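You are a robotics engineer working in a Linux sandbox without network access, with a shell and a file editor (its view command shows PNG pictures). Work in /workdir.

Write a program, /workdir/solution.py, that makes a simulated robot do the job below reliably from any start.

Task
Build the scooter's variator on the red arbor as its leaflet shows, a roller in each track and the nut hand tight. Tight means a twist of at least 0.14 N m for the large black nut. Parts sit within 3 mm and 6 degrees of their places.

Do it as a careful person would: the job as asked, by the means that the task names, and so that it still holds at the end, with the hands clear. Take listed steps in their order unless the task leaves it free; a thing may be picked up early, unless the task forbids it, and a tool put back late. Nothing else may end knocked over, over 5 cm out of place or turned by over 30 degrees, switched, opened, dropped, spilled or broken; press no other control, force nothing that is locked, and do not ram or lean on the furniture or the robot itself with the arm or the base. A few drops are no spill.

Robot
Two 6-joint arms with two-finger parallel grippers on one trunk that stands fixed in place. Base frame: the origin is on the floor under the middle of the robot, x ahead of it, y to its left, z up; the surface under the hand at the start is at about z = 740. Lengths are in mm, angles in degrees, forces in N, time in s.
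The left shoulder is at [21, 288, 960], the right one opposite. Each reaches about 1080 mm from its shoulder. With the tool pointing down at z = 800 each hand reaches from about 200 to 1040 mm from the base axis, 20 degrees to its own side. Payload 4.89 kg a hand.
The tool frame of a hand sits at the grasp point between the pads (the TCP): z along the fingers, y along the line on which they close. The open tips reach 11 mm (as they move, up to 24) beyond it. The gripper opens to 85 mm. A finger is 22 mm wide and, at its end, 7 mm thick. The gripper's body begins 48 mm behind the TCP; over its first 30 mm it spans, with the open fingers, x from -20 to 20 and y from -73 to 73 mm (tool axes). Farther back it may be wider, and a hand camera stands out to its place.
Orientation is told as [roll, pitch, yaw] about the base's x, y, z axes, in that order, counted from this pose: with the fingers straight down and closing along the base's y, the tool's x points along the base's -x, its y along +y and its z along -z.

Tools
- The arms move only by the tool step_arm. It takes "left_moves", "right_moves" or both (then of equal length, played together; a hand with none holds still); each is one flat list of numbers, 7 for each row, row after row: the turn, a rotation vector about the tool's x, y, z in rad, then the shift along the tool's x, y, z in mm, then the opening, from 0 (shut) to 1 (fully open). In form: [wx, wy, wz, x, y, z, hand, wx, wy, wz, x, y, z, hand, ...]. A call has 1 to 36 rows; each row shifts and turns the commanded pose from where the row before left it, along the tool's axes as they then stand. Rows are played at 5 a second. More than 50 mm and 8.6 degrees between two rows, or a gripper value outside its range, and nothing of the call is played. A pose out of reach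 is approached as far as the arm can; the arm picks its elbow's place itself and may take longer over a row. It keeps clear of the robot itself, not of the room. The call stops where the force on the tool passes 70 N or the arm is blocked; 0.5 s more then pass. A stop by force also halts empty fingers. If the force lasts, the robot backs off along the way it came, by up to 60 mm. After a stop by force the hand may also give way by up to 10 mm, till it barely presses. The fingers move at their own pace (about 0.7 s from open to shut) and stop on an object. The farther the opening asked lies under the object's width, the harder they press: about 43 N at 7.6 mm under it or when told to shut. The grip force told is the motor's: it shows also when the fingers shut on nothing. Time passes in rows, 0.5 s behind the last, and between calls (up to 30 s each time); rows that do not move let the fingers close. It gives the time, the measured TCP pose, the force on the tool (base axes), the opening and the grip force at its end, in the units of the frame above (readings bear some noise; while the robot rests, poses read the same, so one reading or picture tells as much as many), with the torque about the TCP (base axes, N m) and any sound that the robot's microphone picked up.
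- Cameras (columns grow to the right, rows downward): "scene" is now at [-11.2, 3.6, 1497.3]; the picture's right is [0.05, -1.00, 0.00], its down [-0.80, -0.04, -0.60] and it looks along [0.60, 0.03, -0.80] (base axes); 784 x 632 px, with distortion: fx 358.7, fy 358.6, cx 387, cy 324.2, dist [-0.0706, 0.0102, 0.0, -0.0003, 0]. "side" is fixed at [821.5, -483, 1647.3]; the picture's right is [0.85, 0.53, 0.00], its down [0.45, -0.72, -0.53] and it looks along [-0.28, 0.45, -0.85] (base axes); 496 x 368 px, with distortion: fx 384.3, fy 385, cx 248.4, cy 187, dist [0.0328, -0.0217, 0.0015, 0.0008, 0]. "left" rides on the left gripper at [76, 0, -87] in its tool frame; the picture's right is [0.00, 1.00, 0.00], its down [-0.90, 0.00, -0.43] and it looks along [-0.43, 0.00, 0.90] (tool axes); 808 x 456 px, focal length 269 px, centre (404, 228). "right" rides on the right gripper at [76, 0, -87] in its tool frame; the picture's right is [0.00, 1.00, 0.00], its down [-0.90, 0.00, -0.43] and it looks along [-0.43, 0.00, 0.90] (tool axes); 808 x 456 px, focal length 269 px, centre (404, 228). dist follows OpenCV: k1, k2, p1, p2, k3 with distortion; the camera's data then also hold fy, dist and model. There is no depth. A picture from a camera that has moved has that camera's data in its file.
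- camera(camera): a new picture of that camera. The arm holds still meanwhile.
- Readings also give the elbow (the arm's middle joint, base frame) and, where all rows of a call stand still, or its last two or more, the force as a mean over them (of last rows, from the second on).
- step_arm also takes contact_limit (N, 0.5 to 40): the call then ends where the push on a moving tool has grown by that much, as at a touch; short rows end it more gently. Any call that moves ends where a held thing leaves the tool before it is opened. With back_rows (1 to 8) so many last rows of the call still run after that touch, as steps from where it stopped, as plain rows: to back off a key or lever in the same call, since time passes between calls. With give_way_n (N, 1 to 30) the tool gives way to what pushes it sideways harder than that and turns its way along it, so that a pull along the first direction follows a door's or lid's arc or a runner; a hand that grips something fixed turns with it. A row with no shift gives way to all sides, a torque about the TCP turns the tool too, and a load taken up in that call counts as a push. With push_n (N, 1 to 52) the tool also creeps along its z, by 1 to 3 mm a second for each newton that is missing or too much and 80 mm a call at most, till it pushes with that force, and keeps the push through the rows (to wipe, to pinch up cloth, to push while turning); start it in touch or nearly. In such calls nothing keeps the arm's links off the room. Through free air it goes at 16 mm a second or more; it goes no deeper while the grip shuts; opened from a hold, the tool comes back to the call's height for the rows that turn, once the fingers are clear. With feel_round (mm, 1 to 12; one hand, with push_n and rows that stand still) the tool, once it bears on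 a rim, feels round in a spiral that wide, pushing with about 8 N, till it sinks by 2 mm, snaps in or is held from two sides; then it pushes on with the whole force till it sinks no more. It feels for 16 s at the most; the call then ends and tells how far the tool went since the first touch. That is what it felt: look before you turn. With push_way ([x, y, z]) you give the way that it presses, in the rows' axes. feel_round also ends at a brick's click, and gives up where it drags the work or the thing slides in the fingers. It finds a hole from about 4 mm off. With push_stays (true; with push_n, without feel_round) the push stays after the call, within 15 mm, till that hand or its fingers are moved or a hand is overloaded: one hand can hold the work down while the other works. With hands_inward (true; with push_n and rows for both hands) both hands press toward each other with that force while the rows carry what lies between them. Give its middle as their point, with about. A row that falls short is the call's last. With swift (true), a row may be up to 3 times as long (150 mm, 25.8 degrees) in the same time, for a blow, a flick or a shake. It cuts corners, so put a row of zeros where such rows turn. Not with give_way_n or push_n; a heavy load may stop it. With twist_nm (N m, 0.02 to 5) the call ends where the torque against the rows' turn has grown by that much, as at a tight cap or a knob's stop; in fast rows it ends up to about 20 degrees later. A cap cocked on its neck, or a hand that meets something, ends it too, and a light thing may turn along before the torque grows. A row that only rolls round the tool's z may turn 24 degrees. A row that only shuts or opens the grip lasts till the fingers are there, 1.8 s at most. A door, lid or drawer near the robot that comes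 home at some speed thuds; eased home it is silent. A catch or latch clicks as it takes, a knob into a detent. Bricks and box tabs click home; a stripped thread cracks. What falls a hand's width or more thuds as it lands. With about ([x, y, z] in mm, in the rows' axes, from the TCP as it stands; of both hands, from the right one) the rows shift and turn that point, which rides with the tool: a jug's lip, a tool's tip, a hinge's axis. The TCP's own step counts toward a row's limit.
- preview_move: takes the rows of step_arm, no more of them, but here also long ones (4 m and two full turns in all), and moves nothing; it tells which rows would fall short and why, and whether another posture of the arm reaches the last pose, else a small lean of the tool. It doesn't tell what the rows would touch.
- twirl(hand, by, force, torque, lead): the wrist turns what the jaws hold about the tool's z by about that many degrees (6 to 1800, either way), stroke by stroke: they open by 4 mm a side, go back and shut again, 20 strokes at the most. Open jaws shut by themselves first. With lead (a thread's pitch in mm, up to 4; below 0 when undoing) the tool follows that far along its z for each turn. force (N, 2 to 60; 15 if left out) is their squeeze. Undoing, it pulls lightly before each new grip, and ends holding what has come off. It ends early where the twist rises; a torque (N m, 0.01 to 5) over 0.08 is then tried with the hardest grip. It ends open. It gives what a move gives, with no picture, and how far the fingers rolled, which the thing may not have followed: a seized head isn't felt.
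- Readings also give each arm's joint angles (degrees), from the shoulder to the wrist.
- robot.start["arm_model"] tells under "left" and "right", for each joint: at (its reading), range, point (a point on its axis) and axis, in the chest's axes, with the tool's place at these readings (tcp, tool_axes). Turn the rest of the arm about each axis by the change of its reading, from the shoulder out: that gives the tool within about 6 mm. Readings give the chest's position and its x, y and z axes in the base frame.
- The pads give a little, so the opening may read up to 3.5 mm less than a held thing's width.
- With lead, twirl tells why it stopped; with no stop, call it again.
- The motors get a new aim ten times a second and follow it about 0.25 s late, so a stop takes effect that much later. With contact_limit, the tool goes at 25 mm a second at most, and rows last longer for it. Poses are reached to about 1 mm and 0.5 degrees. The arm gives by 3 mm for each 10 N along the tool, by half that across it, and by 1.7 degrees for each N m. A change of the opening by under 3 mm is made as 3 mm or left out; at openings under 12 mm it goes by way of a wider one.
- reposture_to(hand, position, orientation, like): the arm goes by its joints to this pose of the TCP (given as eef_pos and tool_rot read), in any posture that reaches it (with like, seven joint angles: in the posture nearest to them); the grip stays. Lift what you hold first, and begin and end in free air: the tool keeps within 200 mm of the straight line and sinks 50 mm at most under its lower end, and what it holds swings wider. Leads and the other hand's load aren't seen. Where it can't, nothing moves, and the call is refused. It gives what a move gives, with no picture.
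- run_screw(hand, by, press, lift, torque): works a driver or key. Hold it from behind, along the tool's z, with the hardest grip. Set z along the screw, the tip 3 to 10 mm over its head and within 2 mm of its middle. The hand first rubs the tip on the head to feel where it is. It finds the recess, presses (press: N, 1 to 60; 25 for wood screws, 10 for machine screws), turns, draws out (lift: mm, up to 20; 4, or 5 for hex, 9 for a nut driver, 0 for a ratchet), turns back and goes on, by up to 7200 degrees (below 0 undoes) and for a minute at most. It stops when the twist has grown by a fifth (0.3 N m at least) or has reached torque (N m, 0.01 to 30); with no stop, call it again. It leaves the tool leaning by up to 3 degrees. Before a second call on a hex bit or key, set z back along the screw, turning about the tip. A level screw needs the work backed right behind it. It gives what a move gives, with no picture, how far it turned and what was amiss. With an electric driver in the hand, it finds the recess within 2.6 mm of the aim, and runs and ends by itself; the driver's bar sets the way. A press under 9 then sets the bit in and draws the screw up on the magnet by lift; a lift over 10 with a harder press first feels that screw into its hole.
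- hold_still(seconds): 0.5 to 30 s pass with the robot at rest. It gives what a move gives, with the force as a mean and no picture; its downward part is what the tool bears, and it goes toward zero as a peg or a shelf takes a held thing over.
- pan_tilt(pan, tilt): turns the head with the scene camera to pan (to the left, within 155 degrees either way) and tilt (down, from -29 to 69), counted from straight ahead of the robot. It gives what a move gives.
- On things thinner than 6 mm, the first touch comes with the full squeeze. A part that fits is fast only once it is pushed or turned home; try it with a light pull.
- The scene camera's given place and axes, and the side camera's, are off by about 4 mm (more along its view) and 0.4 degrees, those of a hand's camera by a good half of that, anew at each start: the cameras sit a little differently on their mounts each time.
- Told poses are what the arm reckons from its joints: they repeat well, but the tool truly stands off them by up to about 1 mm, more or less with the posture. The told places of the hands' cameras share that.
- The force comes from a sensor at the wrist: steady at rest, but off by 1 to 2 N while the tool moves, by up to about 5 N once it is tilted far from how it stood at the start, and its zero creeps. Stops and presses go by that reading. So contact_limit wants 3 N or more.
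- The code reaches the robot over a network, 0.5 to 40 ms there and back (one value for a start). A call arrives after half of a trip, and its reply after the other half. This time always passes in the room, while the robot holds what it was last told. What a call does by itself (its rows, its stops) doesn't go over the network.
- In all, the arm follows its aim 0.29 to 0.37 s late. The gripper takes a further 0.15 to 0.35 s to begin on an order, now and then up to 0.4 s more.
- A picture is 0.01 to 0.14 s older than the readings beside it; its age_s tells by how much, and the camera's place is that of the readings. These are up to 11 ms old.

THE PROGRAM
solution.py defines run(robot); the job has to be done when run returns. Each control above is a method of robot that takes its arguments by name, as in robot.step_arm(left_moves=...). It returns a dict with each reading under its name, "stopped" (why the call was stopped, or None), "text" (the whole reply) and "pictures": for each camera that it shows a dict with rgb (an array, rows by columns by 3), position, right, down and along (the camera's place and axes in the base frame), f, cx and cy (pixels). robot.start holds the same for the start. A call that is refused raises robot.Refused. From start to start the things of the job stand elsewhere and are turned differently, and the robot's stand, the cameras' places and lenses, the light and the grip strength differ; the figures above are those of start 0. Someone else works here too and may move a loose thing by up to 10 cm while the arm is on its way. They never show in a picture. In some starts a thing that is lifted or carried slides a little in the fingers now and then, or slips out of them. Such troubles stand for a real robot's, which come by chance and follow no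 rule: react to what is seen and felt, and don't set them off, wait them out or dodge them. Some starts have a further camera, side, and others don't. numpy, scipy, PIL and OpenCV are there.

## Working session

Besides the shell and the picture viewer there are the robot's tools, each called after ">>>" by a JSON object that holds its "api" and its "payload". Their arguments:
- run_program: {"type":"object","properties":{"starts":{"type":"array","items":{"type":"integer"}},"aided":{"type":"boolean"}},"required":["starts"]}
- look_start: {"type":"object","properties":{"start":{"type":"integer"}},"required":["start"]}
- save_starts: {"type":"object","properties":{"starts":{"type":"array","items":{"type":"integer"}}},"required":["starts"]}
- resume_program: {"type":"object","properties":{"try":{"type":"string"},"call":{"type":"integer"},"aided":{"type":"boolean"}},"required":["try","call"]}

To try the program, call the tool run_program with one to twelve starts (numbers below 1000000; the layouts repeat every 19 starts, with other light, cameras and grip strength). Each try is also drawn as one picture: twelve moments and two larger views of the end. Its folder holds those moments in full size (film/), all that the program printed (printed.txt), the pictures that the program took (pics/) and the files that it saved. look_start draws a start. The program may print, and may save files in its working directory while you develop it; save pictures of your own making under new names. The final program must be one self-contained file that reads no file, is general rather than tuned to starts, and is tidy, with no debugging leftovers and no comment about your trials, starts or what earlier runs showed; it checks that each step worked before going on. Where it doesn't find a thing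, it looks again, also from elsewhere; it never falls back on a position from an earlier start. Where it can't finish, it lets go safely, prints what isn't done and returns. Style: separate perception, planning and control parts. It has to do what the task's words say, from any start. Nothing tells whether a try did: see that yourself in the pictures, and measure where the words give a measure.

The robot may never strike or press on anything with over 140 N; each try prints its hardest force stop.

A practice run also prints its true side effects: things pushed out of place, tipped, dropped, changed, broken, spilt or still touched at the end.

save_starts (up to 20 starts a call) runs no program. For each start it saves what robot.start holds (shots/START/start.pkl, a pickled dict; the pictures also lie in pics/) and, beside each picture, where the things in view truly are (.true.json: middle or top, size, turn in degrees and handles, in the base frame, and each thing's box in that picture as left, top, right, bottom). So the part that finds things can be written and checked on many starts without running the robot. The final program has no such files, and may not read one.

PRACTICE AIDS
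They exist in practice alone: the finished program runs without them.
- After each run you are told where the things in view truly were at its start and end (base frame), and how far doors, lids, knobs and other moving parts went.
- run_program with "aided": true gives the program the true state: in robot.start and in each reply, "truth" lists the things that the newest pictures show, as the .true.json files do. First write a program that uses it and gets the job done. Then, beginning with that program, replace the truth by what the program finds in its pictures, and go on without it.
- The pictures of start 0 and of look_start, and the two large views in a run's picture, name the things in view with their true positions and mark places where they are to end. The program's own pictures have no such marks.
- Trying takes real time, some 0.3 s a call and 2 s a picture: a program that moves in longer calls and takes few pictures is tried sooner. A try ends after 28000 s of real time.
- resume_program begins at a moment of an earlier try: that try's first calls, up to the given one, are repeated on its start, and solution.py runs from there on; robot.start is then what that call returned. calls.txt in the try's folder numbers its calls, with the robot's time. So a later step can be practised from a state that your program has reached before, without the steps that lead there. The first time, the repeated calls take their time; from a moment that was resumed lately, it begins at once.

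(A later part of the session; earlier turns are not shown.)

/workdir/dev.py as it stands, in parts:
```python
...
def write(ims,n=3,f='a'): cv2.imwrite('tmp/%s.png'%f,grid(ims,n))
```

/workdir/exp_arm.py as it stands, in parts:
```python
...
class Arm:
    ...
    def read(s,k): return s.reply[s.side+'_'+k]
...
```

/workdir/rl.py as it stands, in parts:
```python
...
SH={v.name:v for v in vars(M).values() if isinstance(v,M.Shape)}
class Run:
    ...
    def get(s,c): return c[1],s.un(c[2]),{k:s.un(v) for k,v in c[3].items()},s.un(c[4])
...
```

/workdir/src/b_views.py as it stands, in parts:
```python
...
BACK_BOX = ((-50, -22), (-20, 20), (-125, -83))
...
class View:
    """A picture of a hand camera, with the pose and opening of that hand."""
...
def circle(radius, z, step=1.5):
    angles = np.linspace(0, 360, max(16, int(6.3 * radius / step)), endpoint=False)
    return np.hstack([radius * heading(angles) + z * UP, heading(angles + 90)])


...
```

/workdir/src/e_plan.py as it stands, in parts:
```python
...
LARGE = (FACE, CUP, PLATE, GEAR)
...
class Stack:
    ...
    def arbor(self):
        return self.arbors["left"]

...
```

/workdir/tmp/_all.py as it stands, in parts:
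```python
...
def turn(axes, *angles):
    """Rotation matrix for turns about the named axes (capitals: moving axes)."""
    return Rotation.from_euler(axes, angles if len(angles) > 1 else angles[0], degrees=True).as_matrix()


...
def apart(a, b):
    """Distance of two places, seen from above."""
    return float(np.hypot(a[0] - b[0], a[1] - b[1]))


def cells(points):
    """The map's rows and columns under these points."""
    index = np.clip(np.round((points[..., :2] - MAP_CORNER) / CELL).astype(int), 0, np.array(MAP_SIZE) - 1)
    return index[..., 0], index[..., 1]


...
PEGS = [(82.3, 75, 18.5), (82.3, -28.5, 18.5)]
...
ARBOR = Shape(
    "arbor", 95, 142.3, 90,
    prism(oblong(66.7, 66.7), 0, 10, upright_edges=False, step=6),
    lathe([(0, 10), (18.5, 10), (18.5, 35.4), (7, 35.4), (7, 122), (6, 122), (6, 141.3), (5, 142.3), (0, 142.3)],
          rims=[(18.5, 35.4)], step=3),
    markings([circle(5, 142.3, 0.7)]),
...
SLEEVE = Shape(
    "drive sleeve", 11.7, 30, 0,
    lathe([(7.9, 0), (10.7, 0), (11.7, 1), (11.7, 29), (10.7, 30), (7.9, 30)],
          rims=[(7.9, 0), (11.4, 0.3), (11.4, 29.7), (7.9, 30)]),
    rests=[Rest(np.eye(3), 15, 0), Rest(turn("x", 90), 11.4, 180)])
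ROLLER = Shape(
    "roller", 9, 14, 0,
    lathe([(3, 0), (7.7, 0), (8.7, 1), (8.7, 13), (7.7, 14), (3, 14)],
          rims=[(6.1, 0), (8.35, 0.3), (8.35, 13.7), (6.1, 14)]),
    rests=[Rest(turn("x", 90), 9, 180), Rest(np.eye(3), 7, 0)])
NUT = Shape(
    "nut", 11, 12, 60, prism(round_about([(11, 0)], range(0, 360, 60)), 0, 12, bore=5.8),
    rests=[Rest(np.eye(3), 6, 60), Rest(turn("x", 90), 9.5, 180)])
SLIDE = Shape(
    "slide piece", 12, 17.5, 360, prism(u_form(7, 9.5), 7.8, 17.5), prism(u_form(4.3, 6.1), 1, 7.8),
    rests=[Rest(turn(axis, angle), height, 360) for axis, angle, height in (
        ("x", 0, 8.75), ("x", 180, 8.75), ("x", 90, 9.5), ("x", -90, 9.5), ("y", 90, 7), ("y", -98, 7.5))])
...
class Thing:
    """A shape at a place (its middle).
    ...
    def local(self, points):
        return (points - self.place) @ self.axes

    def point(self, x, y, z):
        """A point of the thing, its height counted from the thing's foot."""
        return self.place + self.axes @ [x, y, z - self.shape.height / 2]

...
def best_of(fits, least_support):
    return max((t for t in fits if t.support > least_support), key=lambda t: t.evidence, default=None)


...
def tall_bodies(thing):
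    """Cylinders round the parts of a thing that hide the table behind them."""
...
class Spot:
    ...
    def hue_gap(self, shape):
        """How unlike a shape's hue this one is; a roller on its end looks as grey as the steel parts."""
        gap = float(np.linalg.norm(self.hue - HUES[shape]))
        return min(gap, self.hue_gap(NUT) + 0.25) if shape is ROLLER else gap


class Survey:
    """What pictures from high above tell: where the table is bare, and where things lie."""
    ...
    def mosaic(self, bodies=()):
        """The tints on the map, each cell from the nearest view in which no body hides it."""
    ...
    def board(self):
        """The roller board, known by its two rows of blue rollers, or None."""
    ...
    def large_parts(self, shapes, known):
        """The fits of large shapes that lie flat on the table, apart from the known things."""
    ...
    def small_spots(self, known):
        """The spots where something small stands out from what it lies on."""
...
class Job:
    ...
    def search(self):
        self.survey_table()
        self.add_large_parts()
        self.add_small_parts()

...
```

>>> {"api": "run_program", "payload": {"starts": [148,149,155,156,157,158,159,160,161,162], "aided": true}}

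```text
start 148: the program ran to its end; ended at 2443 s after 1276 calls; force stops 0; side effects: none; picture: runs/044_start148/film.png
truly, at the start (base frame, mm): vaned pulley face middle [612.0, 269.0, 757.0], turned -108.0 degrees; ribbed roller cup middle [455.0, 387.0, 760.0], turned 101.0 degrees; notched ramp plate middle [772.0, 257.0, 746.0], turned -86.0 degrees; starter gear middle [643.0, 412.0, 745.0], turned -167.0 degrees; wide copper shim middle [758.0, -50.0, 760.0], turned -88.0 degrees; steel drive sleeve middle [742.0, 133.0, 755.0], turned 46.0 degrees; gold washer middle [762.0, -153.0, 760.0], turned -88.0 degrees; blue roller weight middle [581.0, -61.0, 759.0], turned 2.0 degrees; blue roller weight middle [583.0, -131.0, 759.0], turned 2.0 degrees; blue roller weight middle [585.0, -201.0, 759.0], turned 2.0 degrees; blue roller weight middle [631.0, -59.0, 759.0], turned 2.0 degrees; blue roller weight middle [633.0, -129.0, 759.0], turned 2.0 degrees; blue roller weight middle [635.0, -199.0, 759.0], turned 2.0 degrees; cream slide piece middle [658.0, 123.0, 759.0], turned -145.0 degrees; cream slide piece middle [496.0, -256.0, 749.0], turned -162.0 degrees; cream slide piece middle [932.0, -178.0, 749.0], turned -38.0 degrees
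truly, at the end (base frame, mm): vaned pulley face middle [627.0, 85.0, 793.0], turned -134.0 degrees; ribbed roller cup middle [626.0, 84.0, 831.0], turned 31.0 degrees; notched ramp plate middle [627.0, 84.0, 847.0], turned -90.0 degrees; starter gear middle [627.0, 84.0, 858.0], turned 156.0 degrees; wide copper shim middle [627.0, 85.0, 810.0], turned -89.0 degrees; steel drive sleeve middle [626.0, 84.0, 826.0], turned -172.0 degrees; gold washer middle [626.0, 85.0, 864.0], turned 3.0 degrees; blue roller weight middle [601.0, 98.0, 831.0], turned 151.0 degrees; blue roller weight middle [627.0, 56.0, 831.0], turned -89.0 degrees; blue roller weight middle [651.0, 99.0, 831.0], turned 31.0 degrees; blue roller weight middle [651.0, 70.0, 831.0], turned -29.0 degrees; blue roller weight middle [601.0, 70.0, 831.0], turned -149.0 degrees; blue roller weight middle [625.0, 113.0, 831.0], turned -89.0 degrees; cream slide piece middle [584.0, 84.0, 846.0], turned -179.0 degrees; cream slide piece middle [647.0, 122.0, 846.0], turned 61.0 degrees; cream slide piece middle [648.0, 47.0, 846.0], turned -58.0 degrees
The variator is built and its nut is hand tight.
calls 1276 real 3530 cpu 352 MB 314 setbacks 2

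start 149: the program ran to its end; ended at 2246 s after 1142 calls; force stops 0; side effects: none; picture: runs/044_start149/film.png
truly, at the start (base frame, mm): vaned pulley face middle [498.0, 125.0, 757.0], turned -108.0 degrees; ribbed roller cup middle [528.0, 353.0, 760.0], turned 42.0 degrees; notched ramp plate middle [669.0, 135.0, 746.0], turned 10.0 degrees; starter gear middle [731.0, 337.0, 745.0], turned -178.0 degrees; wide copper shim middle [733.0, -187.0, 760.0], turned -89.0 degrees; steel drive sleeve middle [746.0, -102.0, 755.0], turned 78.0 degrees; gold washer middle [734.0, -290.0, 760.0], turned -89.0 degrees; blue roller weight middle [555.0, -194.0, 759.0], turned 1.0 degrees; blue roller weight middle [556.0, -264.0, 759.0], turned 1.0 degrees; blue roller weight middle [557.0, -334.0, 759.0], turned 1.0 degrees; blue roller weight middle [605.0, -194.0, 759.0], turned 1.0 degrees; blue roller weight middle [606.0, -264.0, 759.0], turned 1.0 degrees; blue roller weight middle [607.0, -334.0, 759.0], turned 1.0 degrees; cream slide piece middle [433.0, -23.0, 749.0], turned 71.0 degrees; cream slide piece middle [759.0, 50.0, 749.0], turned 86.0 degrees; cream slide piece middle [733.0, -3.0, 749.0], turned 6.0 degrees
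truly, at the end (base frame, mm): vaned pulley face middle [604.0, -28.0, 793.0], turned -97.0 degrees; ribbed roller cup middle [605.0, -29.0, 831.0], turned 26.0 degrees; notched ramp plate middle [604.0, -29.0, 847.0], turned 25.0 degrees; starter gear middle [604.0, -28.0, 858.0], turned 150.0 degrees; wide copper shim middle [604.0, -29.0, 810.0], turned -92.0 degrees; steel drive sleeve middle [604.0, -29.0, 826.0], turned 133.0 degrees; gold washer middle [603.0, -29.0, 864.0], turned -47.0 degrees; blue roller weight middle [579.0, -42.0, 831.0], turned -154.0 degrees; blue roller weight middle [606.0, -1.0, 831.0], turned 86.0 degrees; blue roller weight middle [602.0, -58.0, 831.0], turned -95.0 degrees; blue roller weight middle [631.0, -17.0, 831.0], turned 29.0 degrees; blue roller weight middle [629.0, -45.0, 831.0], turned -34.0 degrees; blue roller weight middle [581.0, -13.0, 831.0], turned 144.0 degrees; cream slide piece middle [562.0, -26.0, 846.0], turned 175.0 degrees; cream slide piece middle [628.0, 6.0, 846.0], turned 56.0 degrees; cream slide piece middle [623.0, -68.0, 846.0], turned -64.0 degrees
The variator is built and its nut is hand tight.
calls 1142 real 3280 cpu 314 MB 325 setbacks 1

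start 155: the program ran to its end; ended at 2297 s after 1239 calls; force stops 0; side effects: none; picture: runs/044_start155/film.png
truly, at the start (base frame, mm): vaned pulley face middle [453.0, 45.0, 757.0], turned -160.0 degrees; ribbed roller cup middle [391.0, 201.0, 760.0], turned -57.0 degrees; notched ramp plate middle [746.0, -79.0, 746.0], turned -86.0 degrees; starter gear middle [671.0, 382.0, 745.0], turned 24.0 degrees; wide copper shim middle [757.0, -200.0, 760.0], turned -81.0 degrees; steel drive sleeve middle [819.0, -407.0, 751.0], turned 4.0 degrees; gold washer middle [773.0, -302.0, 760.0], turned -81.0 degrees; blue roller weight middle [582.0, -233.0, 759.0], turned 9.0 degrees; blue roller weight middle [593.0, -302.0, 759.0], turned 9.0 degrees; blue roller weight middle [604.0, -371.0, 759.0], turned 9.0 degrees; blue roller weight middle [632.0, -225.0, 759.0], turned 9.0 degrees; blue roller weight middle [643.0, -294.0, 759.0], turned 9.0 degrees; blue roller weight middle [654.0, -363.0, 759.0], turned 9.0 degrees; cream slide piece middle [770.0, -367.0, 759.0], turned 116.0 degrees; cream slide piece middle [459.0, -318.0, 749.0], turned -38.0 degrees; cream slide piece middle [469.0, -193.0, 749.0], turned -78.0 degrees
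truly, at the end (base frame, mm): vaned pulley face middle [599.0, -46.0, 793.0], turned -175.0 degrees; ribbed roller cup middle [600.0, -46.0, 831.0], turned -88.0 degrees; notched ramp plate middle [600.0, -46.0, 847.0], turned -88.0 degrees; starter gear middle [600.0, -46.0, 858.0], turned -18.0 degrees; wide copper shim middle [599.0, -46.0, 810.0], turned -40.0 degrees; steel drive sleeve middle [599.0, -46.0, 826.0], turned 94.0 degrees; gold washer middle [600.0, -45.0, 864.0], turned -42.0 degrees; blue roller weight middle [575.0, -61.0, 831.0], turned -148.0 degrees; blue roller weight middle [574.0, -34.0, 831.0], turned 153.0 degrees; blue roller weight middle [601.0, -75.0, 831.0], turned -87.0 degrees; blue roller weight middle [624.0, -30.0, 831.0], turned 33.0 degrees; blue roller weight middle [626.0, -60.0, 831.0], turned -28.0 degrees; blue roller weight middle [599.0, -18.0, 831.0], turned 93.0 degrees; cream slide piece middle [557.0, -48.0, 846.0], turned -177.0 degrees; cream slide piece middle [623.0, -82.0, 846.0], turned -57.0 degrees; cream slide piece middle [620.0, -9.0, 845.0], turned 63.0 degrees
The variator is built and its nut is hand tight.
calls 1239 real 3460 cpu 321 MB 302 setbacks 7

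start 156: the program ran to its end; ended at 3001 s after 1529 calls; force stops 0; side effects: none; picture: runs/044_start156/film.png
truly, at the start (base frame, mm): vaned pulley face middle [458.0, 178.0, 757.0], turned 57.0 degrees; ribbed roller cup middle [682.0, 405.0, 760.0], turned -175.0 degrees; notched ramp plate middle [678.0, 152.0, 746.0], turned -102.0 degrees; starter gear middle [736.0, 280.0, 745.0], turned 28.0 degrees; wide copper shim middle [710.0, -166.0, 760.0], turned -86.0 degrees; steel drive sleeve middle [480.0, 66.0, 755.0], turned 10.0 degrees; gold washer middle [717.0, -269.0, 760.0], turned -86.0 degrees; blue roller weight middle [533.0, -184.0, 759.0], turned 4.0 degrees; blue roller weight middle [538.0, -254.0, 759.0], turned 4.0 degrees; blue roller weight middle [543.0, -324.0, 759.0], turned 4.0 degrees; blue roller weight middle [583.0, -180.0, 759.0], turned 4.0 degrees; blue roller weight middle [588.0, -250.0, 759.0], turned 4.0 degrees; blue roller weight middle [593.0, -320.0, 759.0], turned 4.0 degrees; cream slide piece middle [715.0, 4.0, 749.0], turned 139.0 degrees; cream slide piece middle [672.0, -279.0, 759.0], turned 144.0 degrees; cream slide piece middle [861.0, -247.0, 749.0], turned 71.0 degrees
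truly, at the end (base frame, mm): vaned pulley face middle [599.0, -2.0, 793.0], turned 41.0 degrees; ribbed roller cup middle [599.0, -1.0, 831.0], turned 156.0 degrees; notched ramp plate middle [599.0, -1.0, 847.0], turned -84.0 degrees; starter gear middle [599.0, -1.0, 858.0], turned 0.0 degrees; wide copper shim middle [599.0, -2.0, 810.0], turned -44.0 degrees; steel drive sleeve middle [599.0, -2.0, 826.0], turned -87.0 degrees; gold washer middle [599.0, -1.0, 864.0], turned -136.0 degrees; blue roller weight middle [623.0, 16.0, 831.0], turned 36.0 degrees; blue roller weight middle [572.0, 10.0, 831.0], turned 156.0 degrees; blue roller weight middle [595.0, 28.0, 831.0], turned 96.0 degrees; blue roller weight middle [575.0, -18.0, 831.0], turned -144.0 degrees; blue roller weight middle [626.0, -13.0, 831.0], turned -24.0 degrees; blue roller weight middle [602.0, -30.0, 831.0], turned -84.0 degrees; cream slide piece middle [624.0, -36.0, 846.0], turned -53.0 degrees; cream slide piece middle [556.0, -6.0, 846.0], turned -174.0 degrees; cream slide piece middle [616.0, 37.0, 846.0], turned 67.0 degrees
The variator is built and its nut is hand tight.
calls 1529 real 4731 cpu 755 MB 322 setbacks 3

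start 157: the program ran to its end; ended at 1987 s after 1090 calls; force stops 0; side effects: none; picture: runs/044_start157/film.png
truly, at the start (base frame, mm): vaned pulley face middle [520.0, 131.0, 757.0], turned -91.0 degrees; ribbed roller cup middle [669.0, 312.0, 760.0], turned 69.0 degrees; notched ramp plate middle [682.0, 165.0, 746.0], turned 170.0 degrees; starter gear middle [848.0, 300.0, 745.0], turned 83.0 degrees; wide copper shim middle [733.0, -165.0, 760.0], turned -93.0 degrees; steel drive sleeve middle [614.0, 18.0, 765.0], turned 45.0 degrees; gold washer middle [728.0, -268.0, 760.0], turned -93.0 degrees; blue roller weight middle [555.0, -162.0, 759.0], turned -3.0 degrees; blue roller weight middle [552.0, -232.0, 759.0], turned -3.0 degrees; blue roller weight middle [549.0, -302.0, 759.0], turned -3.0 degrees; blue roller weight middle [605.0, -165.0, 759.0], turned -3.0 degrees; blue roller weight middle [602.0, -234.0, 759.0], turned -3.0 degrees; blue roller weight middle [599.0, -304.0, 759.0], turned -3.0 degrees; cream slide piece middle [487.0, -53.0, 749.0], turned -92.0 degrees; cream slide piece middle [807.0, -270.0, 749.0], turned 88.0 degrees; cream slide piece middle [605.0, -32.0, 759.0], turned -114.0 degrees
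truly, at the end (base frame, mm): vaned pulley face middle [635.0, -10.0, 793.0], turned -120.0 degrees; ribbed roller cup middle [635.0, -10.0, 831.0], turned 26.0 degrees; notched ramp plate middle [635.0, -10.0, 847.0], turned 146.0 degrees; starter gear middle [635.0, -10.0, 858.0], turned 56.0 degrees; wide copper shim middle [635.0, -11.0, 810.0], turned -85.0 degrees; steel drive sleeve middle [635.0, -10.0, 826.0], turned -171.0 degrees; gold washer middle [635.0, -11.0, 864.0], turned -133.0 degrees; blue roller weight middle [661.0, 4.0, 831.0], turned 26.0 degrees; blue roller weight middle [611.0, 6.0, 831.0], turned 146.0 degrees; blue roller weight middle [637.0, 19.0, 831.0], turned 86.0 degrees; blue roller weight middle [609.0, -22.0, 831.0], turned -154.0 degrees; blue roller weight middle [660.0, -26.0, 831.0], turned -34.0 degrees; blue roller weight middle [634.0, -39.0, 831.0], turned -94.0 degrees; cream slide piece middle [660.0, 26.0, 846.0], turned 56.0 degrees; cream slide piece middle [592.0, -7.0, 846.0], turned 175.0 degrees; cream slide piece middle [654.0, -49.0, 846.0], turned -64.0 degrees
The variator is built and its nut is hand tight.
calls 1090 real 3123 cpu 311 MB 303 setbacks 0

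start 158: the program ran to its end; ended at 1273 s after 655 calls; force stops 0; side effects: none; picture: runs/044_start158/film.png
truly, at the start (base frame, mm): vaned pulley face middle [494.0, 177.0, 757.0], turned 58.0 degrees; ribbed roller cup middle [576.0, 410.0, 760.0], turned 77.0 degrees; notched ramp plate middle [689.0, 164.0, 746.0], turned 65.0 degrees; starter gear middle [859.0, 334.0, 745.0], turned -28.0 degrees; wide copper shim middle [699.0, -145.0, 760.0], turned -93.0 degrees; steel drive sleeve middle [662.0, -41.0, 755.0], turned 121.0 degrees; gold washer middle [694.0, -248.0, 760.0], turned -93.0 degrees; blue roller weight middle [522.0, -140.0, 759.0], turned -3.0 degrees; blue roller weight middle [518.0, -210.0, 759.0], turned -3.0 degrees; blue roller weight middle [514.0, -280.0, 759.0], turned -3.0 degrees; blue roller weight middle [572.0, -143.0, 759.0], turned -3.0 degrees; blue roller weight middle [568.0, -213.0, 759.0], turned -3.0 degrees; blue roller weight middle [564.0, -283.0, 759.0], turned -3.0 degrees; cream slide piece middle [438.0, 6.0, 749.0], turned -176.0 degrees; cream slide piece middle [725.0, -8.0, 749.0], turned 125.0 degrees; cream slide piece middle [749.0, -61.0, 749.0], turned 22.0 degrees
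truly, at the end (base frame, mm): vaned pulley face middle [579.0, 35.0, 795.0], turned 48.0 degrees; ribbed roller cup middle [576.0, 410.0, 760.0], turned 77.0 degrees; notched ramp plate middle [689.0, 164.0, 746.0], turned 65.0 degrees; starter gear middle [859.0, 334.0, 745.0], turned -28.0 degrees; wide copper shim middle [578.0, 35.0, 813.0], turned -82.0 degrees; steel drive sleeve middle [633.0, 64.0, 765.0], turned 113.0 degrees; gold washer middle [694.0, -248.0, 760.0], turned -93.0 degrees; blue roller weight middle [522.0, -140.0, 759.0], turned -3.0 degrees; blue roller weight middle [518.0, -210.0, 759.0], turned -3.0 degrees; blue roller weight middle [514.0, -280.0, 759.0], turned -3.0 degrees; blue roller weight middle [572.0, -143.0, 759.0], turned -3.0 degrees; blue roller weight middle [568.0, -213.0, 759.0], turned -3.0 degrees; blue roller weight middle [564.0, -283.0, 759.0], turned -3.0 degrees; cream slide piece middle [605.0, -211.0, 759.0], turned 34.0 degrees; cream slide piece middle [753.0, -282.0, 749.0], turned -85.0 degrees; cream slide piece middle [614.0, -291.0, 759.0], turned 142.0 degrees
Stopped: there is no way to take the drive sleeve
Not done: drive sleeve, roller cup, roller, ramp plate, slide piece, starter gear, gold washer, nut, tightening the nut
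calls 655 real 1869 cpu 165 MB 300 setbacks 9

start 159: the program ran to its end; ended at 2097 s after 1190 calls; force stops 0; side effects: none; picture: runs/044_start159/film.png
truly, at the start (base frame, mm): vaned pulley face middle [430.0, 72.0, 757.0], turned -50.0 degrees; ribbed roller cup middle [526.0, 415.0, 760.0], turned 86.0 degrees; notched ramp plate middle [731.0, 112.0, 746.0], turned 150.0 degrees; starter gear middle [688.0, 312.0, 745.0], turned -5.0 degrees; wide copper shim middle [730.0, -184.0, 760.0], turned -94.0 degrees; steel drive sleeve middle [413.0, -230.0, 755.0], turned 70.0 degrees; gold washer middle [722.0, -287.0, 760.0], turned -94.0 degrees; blue roller weight middle [553.0, -175.0, 759.0], turned -4.0 degrees; blue roller weight middle [547.0, -245.0, 759.0], turned -4.0 degrees; blue roller weight middle [542.0, -315.0, 759.0], turned -4.0 degrees; blue roller weight middle [603.0, -179.0, 759.0], turned -4.0 degrees; blue roller weight middle [597.0, -249.0, 759.0], turned -4.0 degrees; blue roller weight middle [592.0, -319.0, 759.0], turned -4.0 degrees; cream slide piece middle [576.0, 27.0, 759.0], turned -90.0 degrees; cream slide piece middle [731.0, -108.0, 749.0], turned 103.0 degrees; cream slide piece middle [744.0, -16.0, 749.0], turned 133.0 degrees
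truly, at the end (base frame, mm): vaned pulley face middle [598.0, 3.0, 793.0], turned -46.0 degrees; ribbed roller cup middle [598.0, 3.0, 831.0], turned 29.0 degrees; notched ramp plate middle [598.0, 2.0, 847.0], turned 149.0 degrees; starter gear middle [599.0, 3.0, 858.0], turned -32.0 degrees; wide copper shim middle [598.0, 3.0, 810.0], turned -87.0 degrees; steel drive sleeve middle [598.0, 3.0, 826.0], turned -127.0 degrees; gold washer middle [598.0, 2.0, 864.0], turned -133.0 degrees; blue roller weight middle [623.0, 18.0, 831.0], turned 29.0 degrees; blue roller weight middle [623.0, -12.0, 831.0], turned -31.0 degrees; blue roller weight middle [573.0, 18.0, 831.0], turned 149.0 degrees; blue roller weight middle [573.0, -11.0, 831.0], turned -151.0 degrees; blue roller weight middle [597.0, -26.0, 831.0], turned -91.0 degrees; blue roller weight middle [599.0, 32.0, 831.0], turned 89.0 degrees; cream slide piece middle [621.0, 40.0, 846.0], turned 59.0 degrees; cream slide piece middle [555.0, 4.0, 846.0], turned 179.0 degrees; cream slide piece middle [619.0, -35.0, 846.0], turned -61.0 degrees
The variator is built and its nut is hand tight.
calls 1190 real 2821 cpu 190 MB 307 setbacks 2

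start 160: the program ran to its end; ended at 2022 s after 1042 calls; force stops 0; side effects: none; picture: runs/044_start160/film.png
truly, at the start (base frame, mm): vaned pulley face middle [557.0, 226.0, 757.0], turned 11.0 degrees; ribbed roller cup middle [604.0, 403.0, 760.0], turned 159.0 degrees; notched ramp plate middle [720.0, 236.0, 746.0], turned -9.0 degrees; starter gear middle [775.0, 116.0, 745.0], turned -180.0 degrees; wide copper shim middle [674.0, -74.0, 760.0], turned -85.0 degrees; steel drive sleeve middle [692.0, -281.0, 751.0], turned 6.0 degrees; gold washer middle [683.0, -176.0, 760.0], turned -85.0 degrees; blue roller weight middle [498.0, -95.0, 759.0], turned 5.0 degrees; blue roller weight middle [504.0, -165.0, 759.0], turned 5.0 degrees; blue roller weight middle [510.0, -234.0, 759.0], turned 5.0 degrees; blue roller weight middle [547.0, -90.0, 759.0], turned 5.0 degrees; blue roller weight middle [554.0, -160.0, 759.0], turned 5.0 degrees; blue roller weight middle [560.0, -230.0, 759.0], turned 5.0 degrees; cream slide piece middle [680.0, 92.0, 759.0], turned -119.0 degrees; cream slide piece middle [489.0, -125.0, 759.0], turned -175.0 degrees; cream slide piece middle [755.0, 38.0, 749.0], turned 133.0 degrees
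truly, at the end (base frame, mm): vaned pulley face middle [643.0, 67.0, 793.0], turned 6.0 degrees; ribbed roller cup middle [643.0, 65.0, 831.0], turned 141.0 degrees; notched ramp plate middle [643.0, 66.0, 847.0], turned -100.0 degrees; starter gear middle [643.0, 66.0, 858.0], turned 178.0 degrees; wide copper shim middle [643.0, 67.0, 810.0], turned -84.0 degrees; steel drive sleeve middle [643.0, 66.0, 826.0], turned 136.0 degrees; gold washer middle [643.0, 66.0, 864.0], turned -79.0 degrees; blue roller weight middle [616.0, 55.0, 831.0], turned -159.0 degrees; blue roller weight middle [670.0, 76.0, 831.0], turned 21.0 degrees; blue roller weight middle [620.0, 84.0, 831.0], turned 142.0 degrees; blue roller weight middle [665.0, 46.0, 831.0], turned -39.0 degrees; blue roller weight middle [638.0, 37.0, 831.0], turned -99.0 degrees; blue roller weight middle [647.0, 94.0, 831.0], turned 81.0 degrees; cream slide piece middle [601.0, 73.0, 846.0], turned 171.0 degrees; cream slide piece middle [658.0, 25.0, 846.0], turned -70.0 degrees; cream slide piece middle [670.0, 99.0, 846.0], turned 51.0 degrees
The variator is built and its nut is hand tight.
calls 1042 real 2744 cpu 140 MB 300 setbacks 0

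start 161: the program ran to its end; ended at 2033 s after 1110 calls; force stops 0; side effects: none; picture: runs/044_start161/film.png
truly, at the start (base frame, mm): vaned pulley face middle [442.0, 91.0, 757.0], turned 124.0 degrees; ribbed roller cup middle [555.0, 283.0, 760.0], turned 56.0 degrees; notched ramp plate middle [743.0, 114.0, 746.0], turned -170.0 degrees; starter gear middle [829.0, 277.0, 745.0], turned 73.0 degrees; wide copper shim middle [709.0, -158.0, 760.0], turned -95.0 degrees; steel drive sleeve middle [379.0, -184.0, 755.0], turned -43.0 degrees; gold washer middle [700.0, -261.0, 760.0], turned -95.0 degrees; blue roller weight middle [531.0, -147.0, 759.0], turned -5.0 degrees; blue roller weight middle [525.0, -217.0, 759.0], turned -5.0 degrees; blue roller weight middle [519.0, -287.0, 759.0], turned -5.0 degrees; blue roller weight middle [581.0, -152.0, 759.0], turned -5.0 degrees; blue roller weight middle [575.0, -221.0, 759.0], turned -5.0 degrees; blue roller weight middle [569.0, -291.0, 759.0], turned -5.0 degrees; cream slide piece middle [674.0, 109.0, 749.0], turned 94.0 degrees; cream slide piece middle [766.0, -107.0, 749.0], turned -119.0 degrees; cream slide piece middle [490.0, -62.0, 749.0], turned -141.0 degrees
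truly, at the end (base frame, mm): vaned pulley face middle [605.0, 15.0, 793.0], turned 93.0 degrees; ribbed roller cup middle [606.0, 15.0, 831.0], turned 25.0 degrees; notched ramp plate middle [605.0, 15.0, 847.0], turned 145.0 degrees; starter gear middle [606.0, 14.0, 858.0], turned 60.0 degrees; wide copper shim middle [605.0, 15.0, 810.0], turned -87.0 degrees; steel drive sleeve middle [605.0, 15.0, 826.0], turned -37.0 degrees; gold washer middle [604.0, 15.0, 864.0], turned -133.0 degrees; blue roller weight middle [632.0, 28.0, 831.0], turned 25.0 degrees; blue roller weight middle [603.0, -14.0, 831.0], turned -95.0 degrees; blue roller weight middle [607.0, 44.0, 831.0], turned 85.0 degrees; blue roller weight middle [579.0, 3.0, 831.0], turned -155.0 degrees; blue roller weight middle [629.0, -2.0, 831.0], turned 145.0 degrees; blue roller weight middle [582.0, 31.0, 831.0], turned 145.0 degrees; cream slide piece middle [624.0, -24.0, 846.0], turned -64.0 degrees; cream slide piece middle [563.0, 18.0, 846.0], turned 175.0 degrees; cream slide piece middle [630.0, 50.0, 846.0], turned 56.0 degrees
The variator is built and its nut is hand tight.
calls 1110 real 2842 cpu 166 MB 324 setbacks 1

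start 162: the program ran to its end; ended at 2514 s after 1360 calls; force stops 0; side effects: none; picture: runs/044_start162/film.png
truly, at the start (base frame, mm): vaned pulley face middle [737.0, 57.0, 757.0], turned 114.0 degrees; ribbed roller cup middle [469.0, 366.0, 760.0], turned 67.0 degrees; notched ramp plate middle [399.0, 107.0, 746.0], turned 23.0 degrees; starter gear middle [810.0, 319.0, 745.0], turned 135.0 degrees; wide copper shim middle [753.0, -130.0, 760.0], turned -87.0 degrees; steel drive sleeve middle [902.0, -204.0, 755.0], turned 61.0 degrees; gold washer middle [759.0, -233.0, 760.0], turned -87.0 degrees; blue roller weight middle [576.0, -146.0, 759.0], turned 3.0 degrees; blue roller weight middle [580.0, -216.0, 759.0], turned 3.0 degrees; blue roller weight middle [584.0, -285.0, 759.0], turned 3.0 degrees; blue roller weight middle [626.0, -143.0, 759.0], turned 3.0 degrees; blue roller weight middle [630.0, -213.0, 759.0], turned 3.0 degrees; blue roller weight middle [634.0, -282.0, 759.0], turned 3.0 degrees; cream slide piece middle [837.0, -211.0, 749.0], turned 177.0 degrees; cream slide piece middle [411.0, -25.0, 749.0], turned -133.0 degrees; cream slide piece middle [726.0, -282.0, 759.0], turned 169.0 degrees
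truly, at the end (base frame, mm): vaned pulley face middle [617.0, 22.0, 793.0], turned 150.0 degrees; ribbed roller cup middle [616.0, 22.0, 831.0], turned 33.0 degrees; notched ramp plate middle [617.0, 22.0, 847.0], turned 33.0 degrees; starter gear middle [617.0, 22.0, 858.0], turned 114.0 degrees; wide copper shim middle [617.0, 22.0, 810.0], turned -88.0 degrees; steel drive sleeve middle [616.0, 22.0, 826.0], turned 1.0 degrees; gold washer middle [616.0, 22.0, 864.0], turned -46.0 degrees; blue roller weight middle [641.0, 9.0, 831.0], turned -27.0 degrees; blue roller weight middle [617.0, -6.0, 831.0], turned -87.0 degrees; blue roller weight middle [615.0, 51.0, 831.0], turned 93.0 degrees; blue roller weight middle [591.0, 7.0, 831.0], turned -147.0 degrees; blue roller weight middle [640.0, 38.0, 831.0], turned 33.0 degrees; blue roller weight middle [590.0, 35.0, 831.0], turned 153.0 degrees; cream slide piece middle [636.0, 61.0, 846.0], turned 63.0 degrees; cream slide piece middle [574.0, 20.0, 846.0], turned -178.0 degrees; cream slide piece middle [640.0, -14.0, 846.0], turned -57.0 degrees
The variator is built and its nut is hand tight.
calls 1360 real 3485 cpu 277 MB 303 setbacks 7
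```

```bash
cd /workdir
grep -vE "feel_down|pinch|in_fingers" runs/044_start158/trace.txt | cut -c1-190 | head -70
```

```text
#161 SCATTER <piece [605.0, -210.7, 759.6] y34.5 l0.3 s0.76>
#178 SCATTER <piece [738.1, -283.9, 759.8] y-64.2 l0.1 s0.59>
#194 SCATTER <piece [613.8, -291.4, 760.1] y141.7 l0.2 s0.62>
#209 SCATTER <sleeve [632.1, 63.8, 766.8] y0.4 l0.4 s0.53>
#224 SCATTER <nut [453.3, -58.7, 747.1] y32.6 l0.1 s0.59>
#229 BEGIN
#229 survey_table []
#286   find_fixtures  -> None [<arbor [578.7, 34.9, 811.3] y-0.7 l0.0 s0.76> <arbor [578.3, 35.1, 811.5] y-0.8 l0.0 s0.70> <board [613.8, -215.5, 752.5] y-3.2 l0.0 s0.86 ~ide piece[8.8, -4.5
#286 do_step [face]
#293   examine [[700.2, -145.2]] -> <shim [699.1, -145.4, 759.8] y-0.5 l0.1 s0.70 ~pper shim[0.1, -0.4, -0.2] y-93 t0> 
#303   examine [[694.4, -248.6]] -> <washer [693.5, -247.4, 760.2] y-2.6 l0.0 s0.73 ~ld washer[-0.5, 0.6, 0.2] y-93 t0> 
#309   examine [[574.0, -144.0]] -> <roller [571.1, -142.5, 759.4] y-2.9 l0.0 s0.71 ~er weight[-0.9, 0.5, 0.4] y-3 t90> 
#315   examine [[524.0, -142.0]] -> <roller [521.4, -139.9, 759.3] y-3.2 l0.0 s0.73 ~er weight[-0.6, 0.1, 0.3] y-3 t90> 
#321   examine [[520.0, -210.0]] -> <roller [517.6, -209.5, 759.2] y-2.5 l0.0 s0.70 ~er weight[-0.4, 0.5, 0.2] y-3 t90> 
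#327   examine [[570.0, -214.0]] -> <roller [567.6, -212.3, 759.2] y-3.8 l0.0 s0.66 ~er weight[-0.4, 0.7, 0.2] y-3 t90> 
#334   examine [[516.0, -280.0]] -> <roller [513.5, -279.5, 759.6] y-1.3 l0.0 s0.71 ~er weight[-0.5, 0.5, 0.6] y-3 t90> 
#340   examine [[566.0, -282.0]] -> <roller [563.7, -282.4, 759.2] y-3.4 l0.0 s0.69 ~er weight[-0.3, 0.6, 0.2] y-3 t90> 
#346   examine [[756.0, -282.0]] -> <piece [752.1, -281.7, 749.5] y-84.5 l89.9 s0.54 ~ide piece[-0.9, 0.3, 0.5] y-85 t90> 
#352   examine [[618.0, -290.0]] -> <piece [613.8, -290.8, 758.8] y142.4 l0.0 s0.56 ~ide piece[-0.2, 0.2, -0.2] y142 t0> 
#359   examine [[608.0, -212.0]] -> <piece [604.5, -210.8, 759.1] y34.6 l0.0 s0.60 ~ide piece[-0.5, 0.2, 0.1] y34 t0> 
#365   examine [[456.0, -58.0]] -> <nut [453.3, -58.5, 746.4] y32.6 l0.0 s0.68> 
#372   propped  -> None 
#372   examine [[584.0, -372.0]] -> None 
#378   propped  -> None 
#378   examine [[528.0, -368.0]] -> None 
#384   propped  -> None 
#384   examine [[522.0, -432.0]] -> None 
#390   propped  -> None 
#390   examine [[586.0, -434.0]] -> None 
#390 survey_table []
#438   propped  -> None 
#438   examine [[722.0, -498.0]] -> None 
#444   propped  -> None 
#444   examine [[654.0, -492.0]] -> None 
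#452   propped  -> None 
#452   examine [[710.0, -134.0]] -> None 
#459   propped  -> None 
#459   examine [[602.0, -98.0]] -> None 
#465   propped  -> None 
#465   examine [[556.0, 46.0]] -> None 
#473   propped  -> None 
#473   examine [[848.0, 318.0]] -> None 
#479   propped  -> None 
#479   examine [[868.0, 318.0]] -> None 
#485   propped  -> None 
#485   examine [[854.0, 352.0]] -> None 
#492   examine [[494.2, 176.8, 756.8]] -> <face [493.5, 176.8, 756.3] y0.8 l0.1 s0.87 ~lley face[-0.5, -0.2, -0.7] y58 t0> 
#492 pick [{l [493.6, 176.8, 791.1, -17.2, 0.1] w30/44 c0.0 f0}]
#505   check_hold  -> [0.5 0.0] <face [578.9, 35.1, 907.9] y109.2 l0.2 s0.78 ~lley face[-0.1, 0.1, -0.1] y47 t0>
#515   read_stack  -> [] [<face [578.9, 34.8, 794.4] y-179.4 l2.2 s0.76 ~lley face[-0.1, -0.2, -0.6] y48 t2>]
#515 do_step [shim]
#522   examine [[699.1, -145.4, 759.8]] -> <shim [699.3, -145.5, 759.2] y-2.7 l0.1 s0.76 ~pper shim[0.3, -0.5, -0.8] y-93 t0> 
#522 pick [{r [699.3, -145.5, 779.3, 8.6, -0.0] w30/40 c0.7 f0}]
#545   check_hold  -> [0.2 0.0] <shim [578.7, 34.8, 891.1] y-10.5 l0.2 s0.76 ~pper shim[-0.3, 0.8, -0.9] y-84 t0>
#555   read_stack  -> [] [<shim [578.0, 34.5, 813.2] y179.3 l0.7 s0.74 ~pper shim[0.0, -0.5, 0.2] y-82 t2>]
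#555 do_step [sleeve]
#555 survey_table []
#600   examine [[632.0, 62.0]] -> <sleeve [632.4, 63.5, 764.5] y-0.1 l1.4 s0.61 ~ve sleeve[-0.6, -0.5, -0.5] y113 t0> 
#606   examine [[632.4, 63.5, 764.5]] -> <sleeve [632.7, 64.0, 764.0] y0.0 l1.8 s0.66 ~ve sleeve[-0.3, 0.0, -1.0] y113 t0> 
#606 SETBACK there is no way to take the drive sleeve
#612   examine [[632.7, 64.0, 764.0]] -> <sleeve [632.7, 63.9, 764.0] y0.0 l1.7 s0.65 ~ve sleeve[-0.3, -0.1, -1.0] y113 t0> 
#612 SETBACK there is no way to take the drive sleeve
#618   examine [[632.7, 63.9, 764.0]] -> <sleeve [632.8, 63.9, 764.1] y0.0 l1.6 s0.63 ~ve sleeve[-0.2, -0.1, -0.9] y113 t0> 
#618 SETBACK there is no way to take the drive sleeve
#624   examine [[632.8, 63.9, 764.1]] -> <sleeve [632.7, 63.7, 764.2] y0.0 l1.1 s0.64 ~ve sleeve[-0.3, -0.3, -0.8] y113 t0> 
#624 SETBACK there is no way to take the drive sleeve
#630   examine [[632.7, 63.7, 764.2]] -> <sleeve [632.7, 64.1, 763.9] y0.0 l1.9 s0.66 ~ve sleeve[-0.3, 0.1, -1.1] y113 t0> 
#630 SETBACK there is no way to take the drive sleeve
#636   examine [[632.7, 64.1, 763.9]] -> <sleeve [632.7, 63.9, 764.2] y0.0 l1.4 s0.66 ~ve sleeve[-0.3, -0.1, -0.8] y113 t0> 
#636 SETBACK there is no way to take the drive sleeve
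```

```bash
cd /workdir && for n in 148 149 155 156 157 159 160 161 162; do echo $n; grep -E "SETBACK|survey_table" runs/044_start$n/trace.txt | cut -c1-80 | sed 's/SETBACK//; s/survey_table ../S/' | tr '\n' ';'; echo; done
```

```text
148
#301 S;#509  a part has slipped out of the fingers;#527 S;#839  a part has slipped out of the fingers;#901 S;
149
#231 S;#400 S;#519  the nut is not where it was;#1059 S;
155
#227 S;#388  a part has slipped out of the fingers;#454  the left arm did not get there;#456  the left arm did not get there;#458  the left arm did not get there;#460  the left arm did not get there;#471  the pulley face is not where it was;#471 S;#924  a part has slipped out of the fingers;#1032 S;
156
#219 S;#380 S;#551  a part has slipped out of the fingers;#570 S;#1199 S;#1265  a part has slipped out of the fingers;#1265 S;#1448  a part has slipped out of the fingers;#1448 S;
157
#221 S;#382 S;
159
#228 S;#414  a part has slipped out of the fingers;#440 S;#791  a part has slipped out of the fingers;#854 S;
160
#236 S;
161
#224 S;#385 S;#567  the drive sleeve has slid in the fingers;
162
#228 S;#406  a part has slipped out of the fingers;#511  a part has slipped out of the fingers;#530 S;#859  a part has slipped out of the fingers;#884 S;#935  the nut is not where it was;#1006  the slide piece is not where it was;#1055 S;#1220  a part has slipped out of the fingers;#1220 S;#1286  the fingers did not get hold of the gold washer;
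```

```bash
cd /workdir && cat > t49.py <<'EOF'
# caches stock-taking surveys with the true places of the small parts
from rl import *
import re
for run in sys.argv[1:]:
    R=Run(run);T=open(R.dir+'/trace.txt').read()
    m=re.search(r'#(\d+) BEGIN',T);b=int(m.group(1)) if m else 0
    first=int(re.search(r'#(\d+) pick',T).group(1))
    for c in R.calls:
        if c[1]!='Survey' or not b<c[0]<=first: continue
        n=c[0];S=Survey(R.get(c)[1][0]);known=[S.arbor(),S.board()]
        m=re.search(r'<arbor \[(.*?)\] y([-\d.]+)',T);known[0]=Thing(ARBOR,np.array(eval(m.group(1))),turn('z',float(m.group(2))))
        fits=S.large_parts(LARGE,known);known+=[t for t in (best_of([t for t in fits if t.shape is s],0.25) for s in LARGE) if t]
        tr={}
        for l in R.log[b:first]:
            for t in l[2].get('truth') or []:
                nm=t['name'].split()[-1]
                if nm in('piece','sleeve','weight','nut') and all(apart(t['centre'],p)>6 for p in tr): tr[tuple(t['centre'])]=nm
        if 'nut' not in tr.values(): tr[tuple(eval(re.search(r'<nut (\[.*?\])',T).group(1)))]='nut'
        pickle.dump(dict(views=[({**R.log[v.n-1][2]['pictures'][v.side],'rgb':v.picture},v.pose,v.width,[x for x in c[2][0] if x[1]==v.n][0][5]) for v in S.views],
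            known=[(t.shape.name,t.place,t.axes) for t in known],truth=tr),open('tmp/st_%s_%d.pkl'%(run,n),'wb'))
EOF
rm -f tmp/sv_*.pkl
(python3 t49.py 042_start15{0,1,2,3,4} 044_start1{48,49,55,56,57,58,59,60,61,62} &  python3 t49.py 041_start1{38,39,40,41,42,43,44,45,46,47} 036_start1{29,30,31,32,33,34,35,36,37}; wait); ls tmp/st_* | wc -l
```

```text
43
```

```bash
cd /workdir && cat > t50.py <<'EOF'
# ranks of the true small parts among the survey's spots
from rl import *
def load(f):
    d=pickle.load(open(f,'rb'));S=Survey([View(*v) for v in d['views']]);known=[Thing(SH[n],p,a) for n,p,a in d['known']]
    return S,known,d['truth']
KIND=dict(piece=SLIDE,sleeve=SLEEVE,nut=NUT,weight=ROLLER)
if __name__=='__main__':
  for f in sorted(glob.glob('tmp/st_*.pkl'))[int(sys.argv[1])::2]:
    S,known,tr=load(f);arb=known[0]
    spots=[s for s in S.small_spots(known) if apart(s.place,arb.place)<560]
    pegs=[known[1].point(*p) for p in PEGS]
    false=[s for s in spots if all(apart(s.place,p)>14 for p in tr) and all(apart(s.place,p)>20 for p in pegs)]
    o=[]
    for p,nm in tr.items():
        sh=KIND[nm];pr=lambda s:s.merit-2.5*s.hue_gap(sh)-apart(s.place,arb.place)/500
        own=max((s for s in spots if apart(s.place,p)<13 and s.hue_gap(sh)<.7),key=pr,default=None)
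        where='(%d,%d)'%p[:2]+('A(%d,%d)'%tuple(arb.local(np.array(p))[:2]) if apart(p,arb.place)<110 else 'B(%d,%d)'%tuple(known[1].local(np.array(p))[:2]))
        if own is None: o.append('%s%s MISSED'%(nm,where));continue
        ahead=sum(pr(s)>pr(own) and s.hue_gap(sh)<.7 for s in false)
        if ahead: o.append('%s%s m%.1f h%s behind %d'%(nm,where,own.merit,own.hue.round(2),ahead))
    print(f[7:-4],len(false),'; '.join(o),flush=True)
EOF
(python3 t50.py 0 > tmp/o0 & python3 t50.py 1 > tmp/o1; wait); sort tmp/o0 tmp/o1
```

```text
036_start129_217 28 piece(658,123)A(30,39) MISSED
036_start129_40 27 piece(670,95)A(42,11) MISSED
036_start130_40 35 
036_start131_40 30 
036_start132_40 27 
036_start133_40 29 
036_start134_40 27 
036_start135_40 35 
036_start136_40 27 
036_start137_40 31 
041_start138_40 22 
041_start139_40 30 
041_start140_40 21 
041_start141_201 31 
041_start141_40 25 sleeve(692,-281)B(81,-133) m3.4 h[ 0.49 -0.17] behind 1; nut(822,-151)B(223,-16) MISSED
041_start142_40 20 
041_start143_40 34 nut(474,-225)B(-203,-2) m2.6 h[ 0.13 -0.01] behind 1
041_start143_78 43 
041_start144_203 28 piece(621,-67)A(-48,-42) MISSED
041_start144_40 22 piece(635,-27)A(-30,-4) MISSED
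041_start145_40 27 
041_start146_40 31 
041_start147_40 25 
042_start150_265 33 
042_start151_270 33 
042_start152_272 30 
042_start153_267 24 
042_start154_270 27 
044_start148_339 24 sleeve(708,-196)B(26,-68) m3.2 h[-0.02  0.01] behind 1; piece(523,44)B(-150,177) m3.2 h[ 0.37 -0.13] behind 1; piece(662,-173)B(-18,-43) m3.0 h[ 0.28 -0.1 ] behind 1; piece(932,-178)B(251,-57) m3.4 h[ 0.24 -0.09] behind 1; nut(692,60)A(66,-22) MISSED
044_start149_269 29 piece(612,18)A(8,47) m1.8 h[-0.01  0.32] behind 6
044_start149_440 37 piece(635,-3)A(31,25) MISSED; nut(677,-298)B(26,-34) m2.4 h[ 0.17 -0.04] behind 1
044_start155_265 25 
044_start156_257 33 sleeve(508,-216)B(-122,40) m2.0 h[ 0.02 -0.01] behind 2; piece(538,-207)B(-91,47) MISSED
044_start156_419 27 piece(538,-207)B(-91,46) MISSED
044_start157_259 33 piece(600,-23)A(-33,-15) MISSED
044_start157_422 34 piece(579,-45)A(-52,-38) MISSED
044_start158_267 32 sleeve(633,64)A(53,29) MISSED
044_start158_430 36 sleeve(633,64)A(53,29) MISSED
044_start159_266 23 
044_start160_274 30 
044_start161_262 24 weight(571,-262)B(-44,-39) MISSED
044_start161_425 31 weight(581,-152)B(-44,70) MISSED; weight(575,-221)B(-43,1) MISSED
044_start162_266 22 
```

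```bash
cd /workdir && cat > t51.py <<'EOF'
from t50 import *
ims=[]
for a in sys.argv[1:]:
    name,xy=a.split(':');c=np.array(eval(xy),float)
    S,known,tr=load(glob.glob('tmp/st_*%s.pkl'%name)[0])
    tint=S.mosaic([b for t in known for b in tall_bodies(t)])
    g=tint[...,2]+np.log(140);r=g+tint[...,1]+.2;b=r+tint[...,0]-.55
    im=np.clip(np.exp(np.dstack([b,g,r])),0,255).astype(np.uint8)
    i,j=cells(c);k=3;w=55
    im=cv2.resize(im[i-w:i+w,j-w:j+w],None,fx=k,fy=k,interpolation=cv2.INTER_CUBIC)
    for s in S.small_spots(known):
        u,v=cells(s.place);cv2.circle(im,(int((v-j+w+.5)*k),int((u-i+w+.5)*k)),int(max(s.merit,.5)*7),(0,255,0),1)
    for p in tr:
        u,v=cells(np.array(p));cv2.circle(im,(int((v-j+w+.5)*k),int((u-i+w+.5)*k)),2,(255,0,255),-1)
    im=im[::-1,::-1].copy();cv2.putText(im,name,(4,14),0,.5,(0,0,0),1);ims.append(im)
write(ims,4)
EOF
python3 t51.py 158_267:633,64 158_430:633,64 148_339:692,60 156_257:538,-207 156_419:538,-207 149_269:612,18 149_440:612,18 161_262:571,-220 161_425:571,-220 157_259:600,-23 157_422:600,-23 141_40:822,-151
```

```text
(no output)
```

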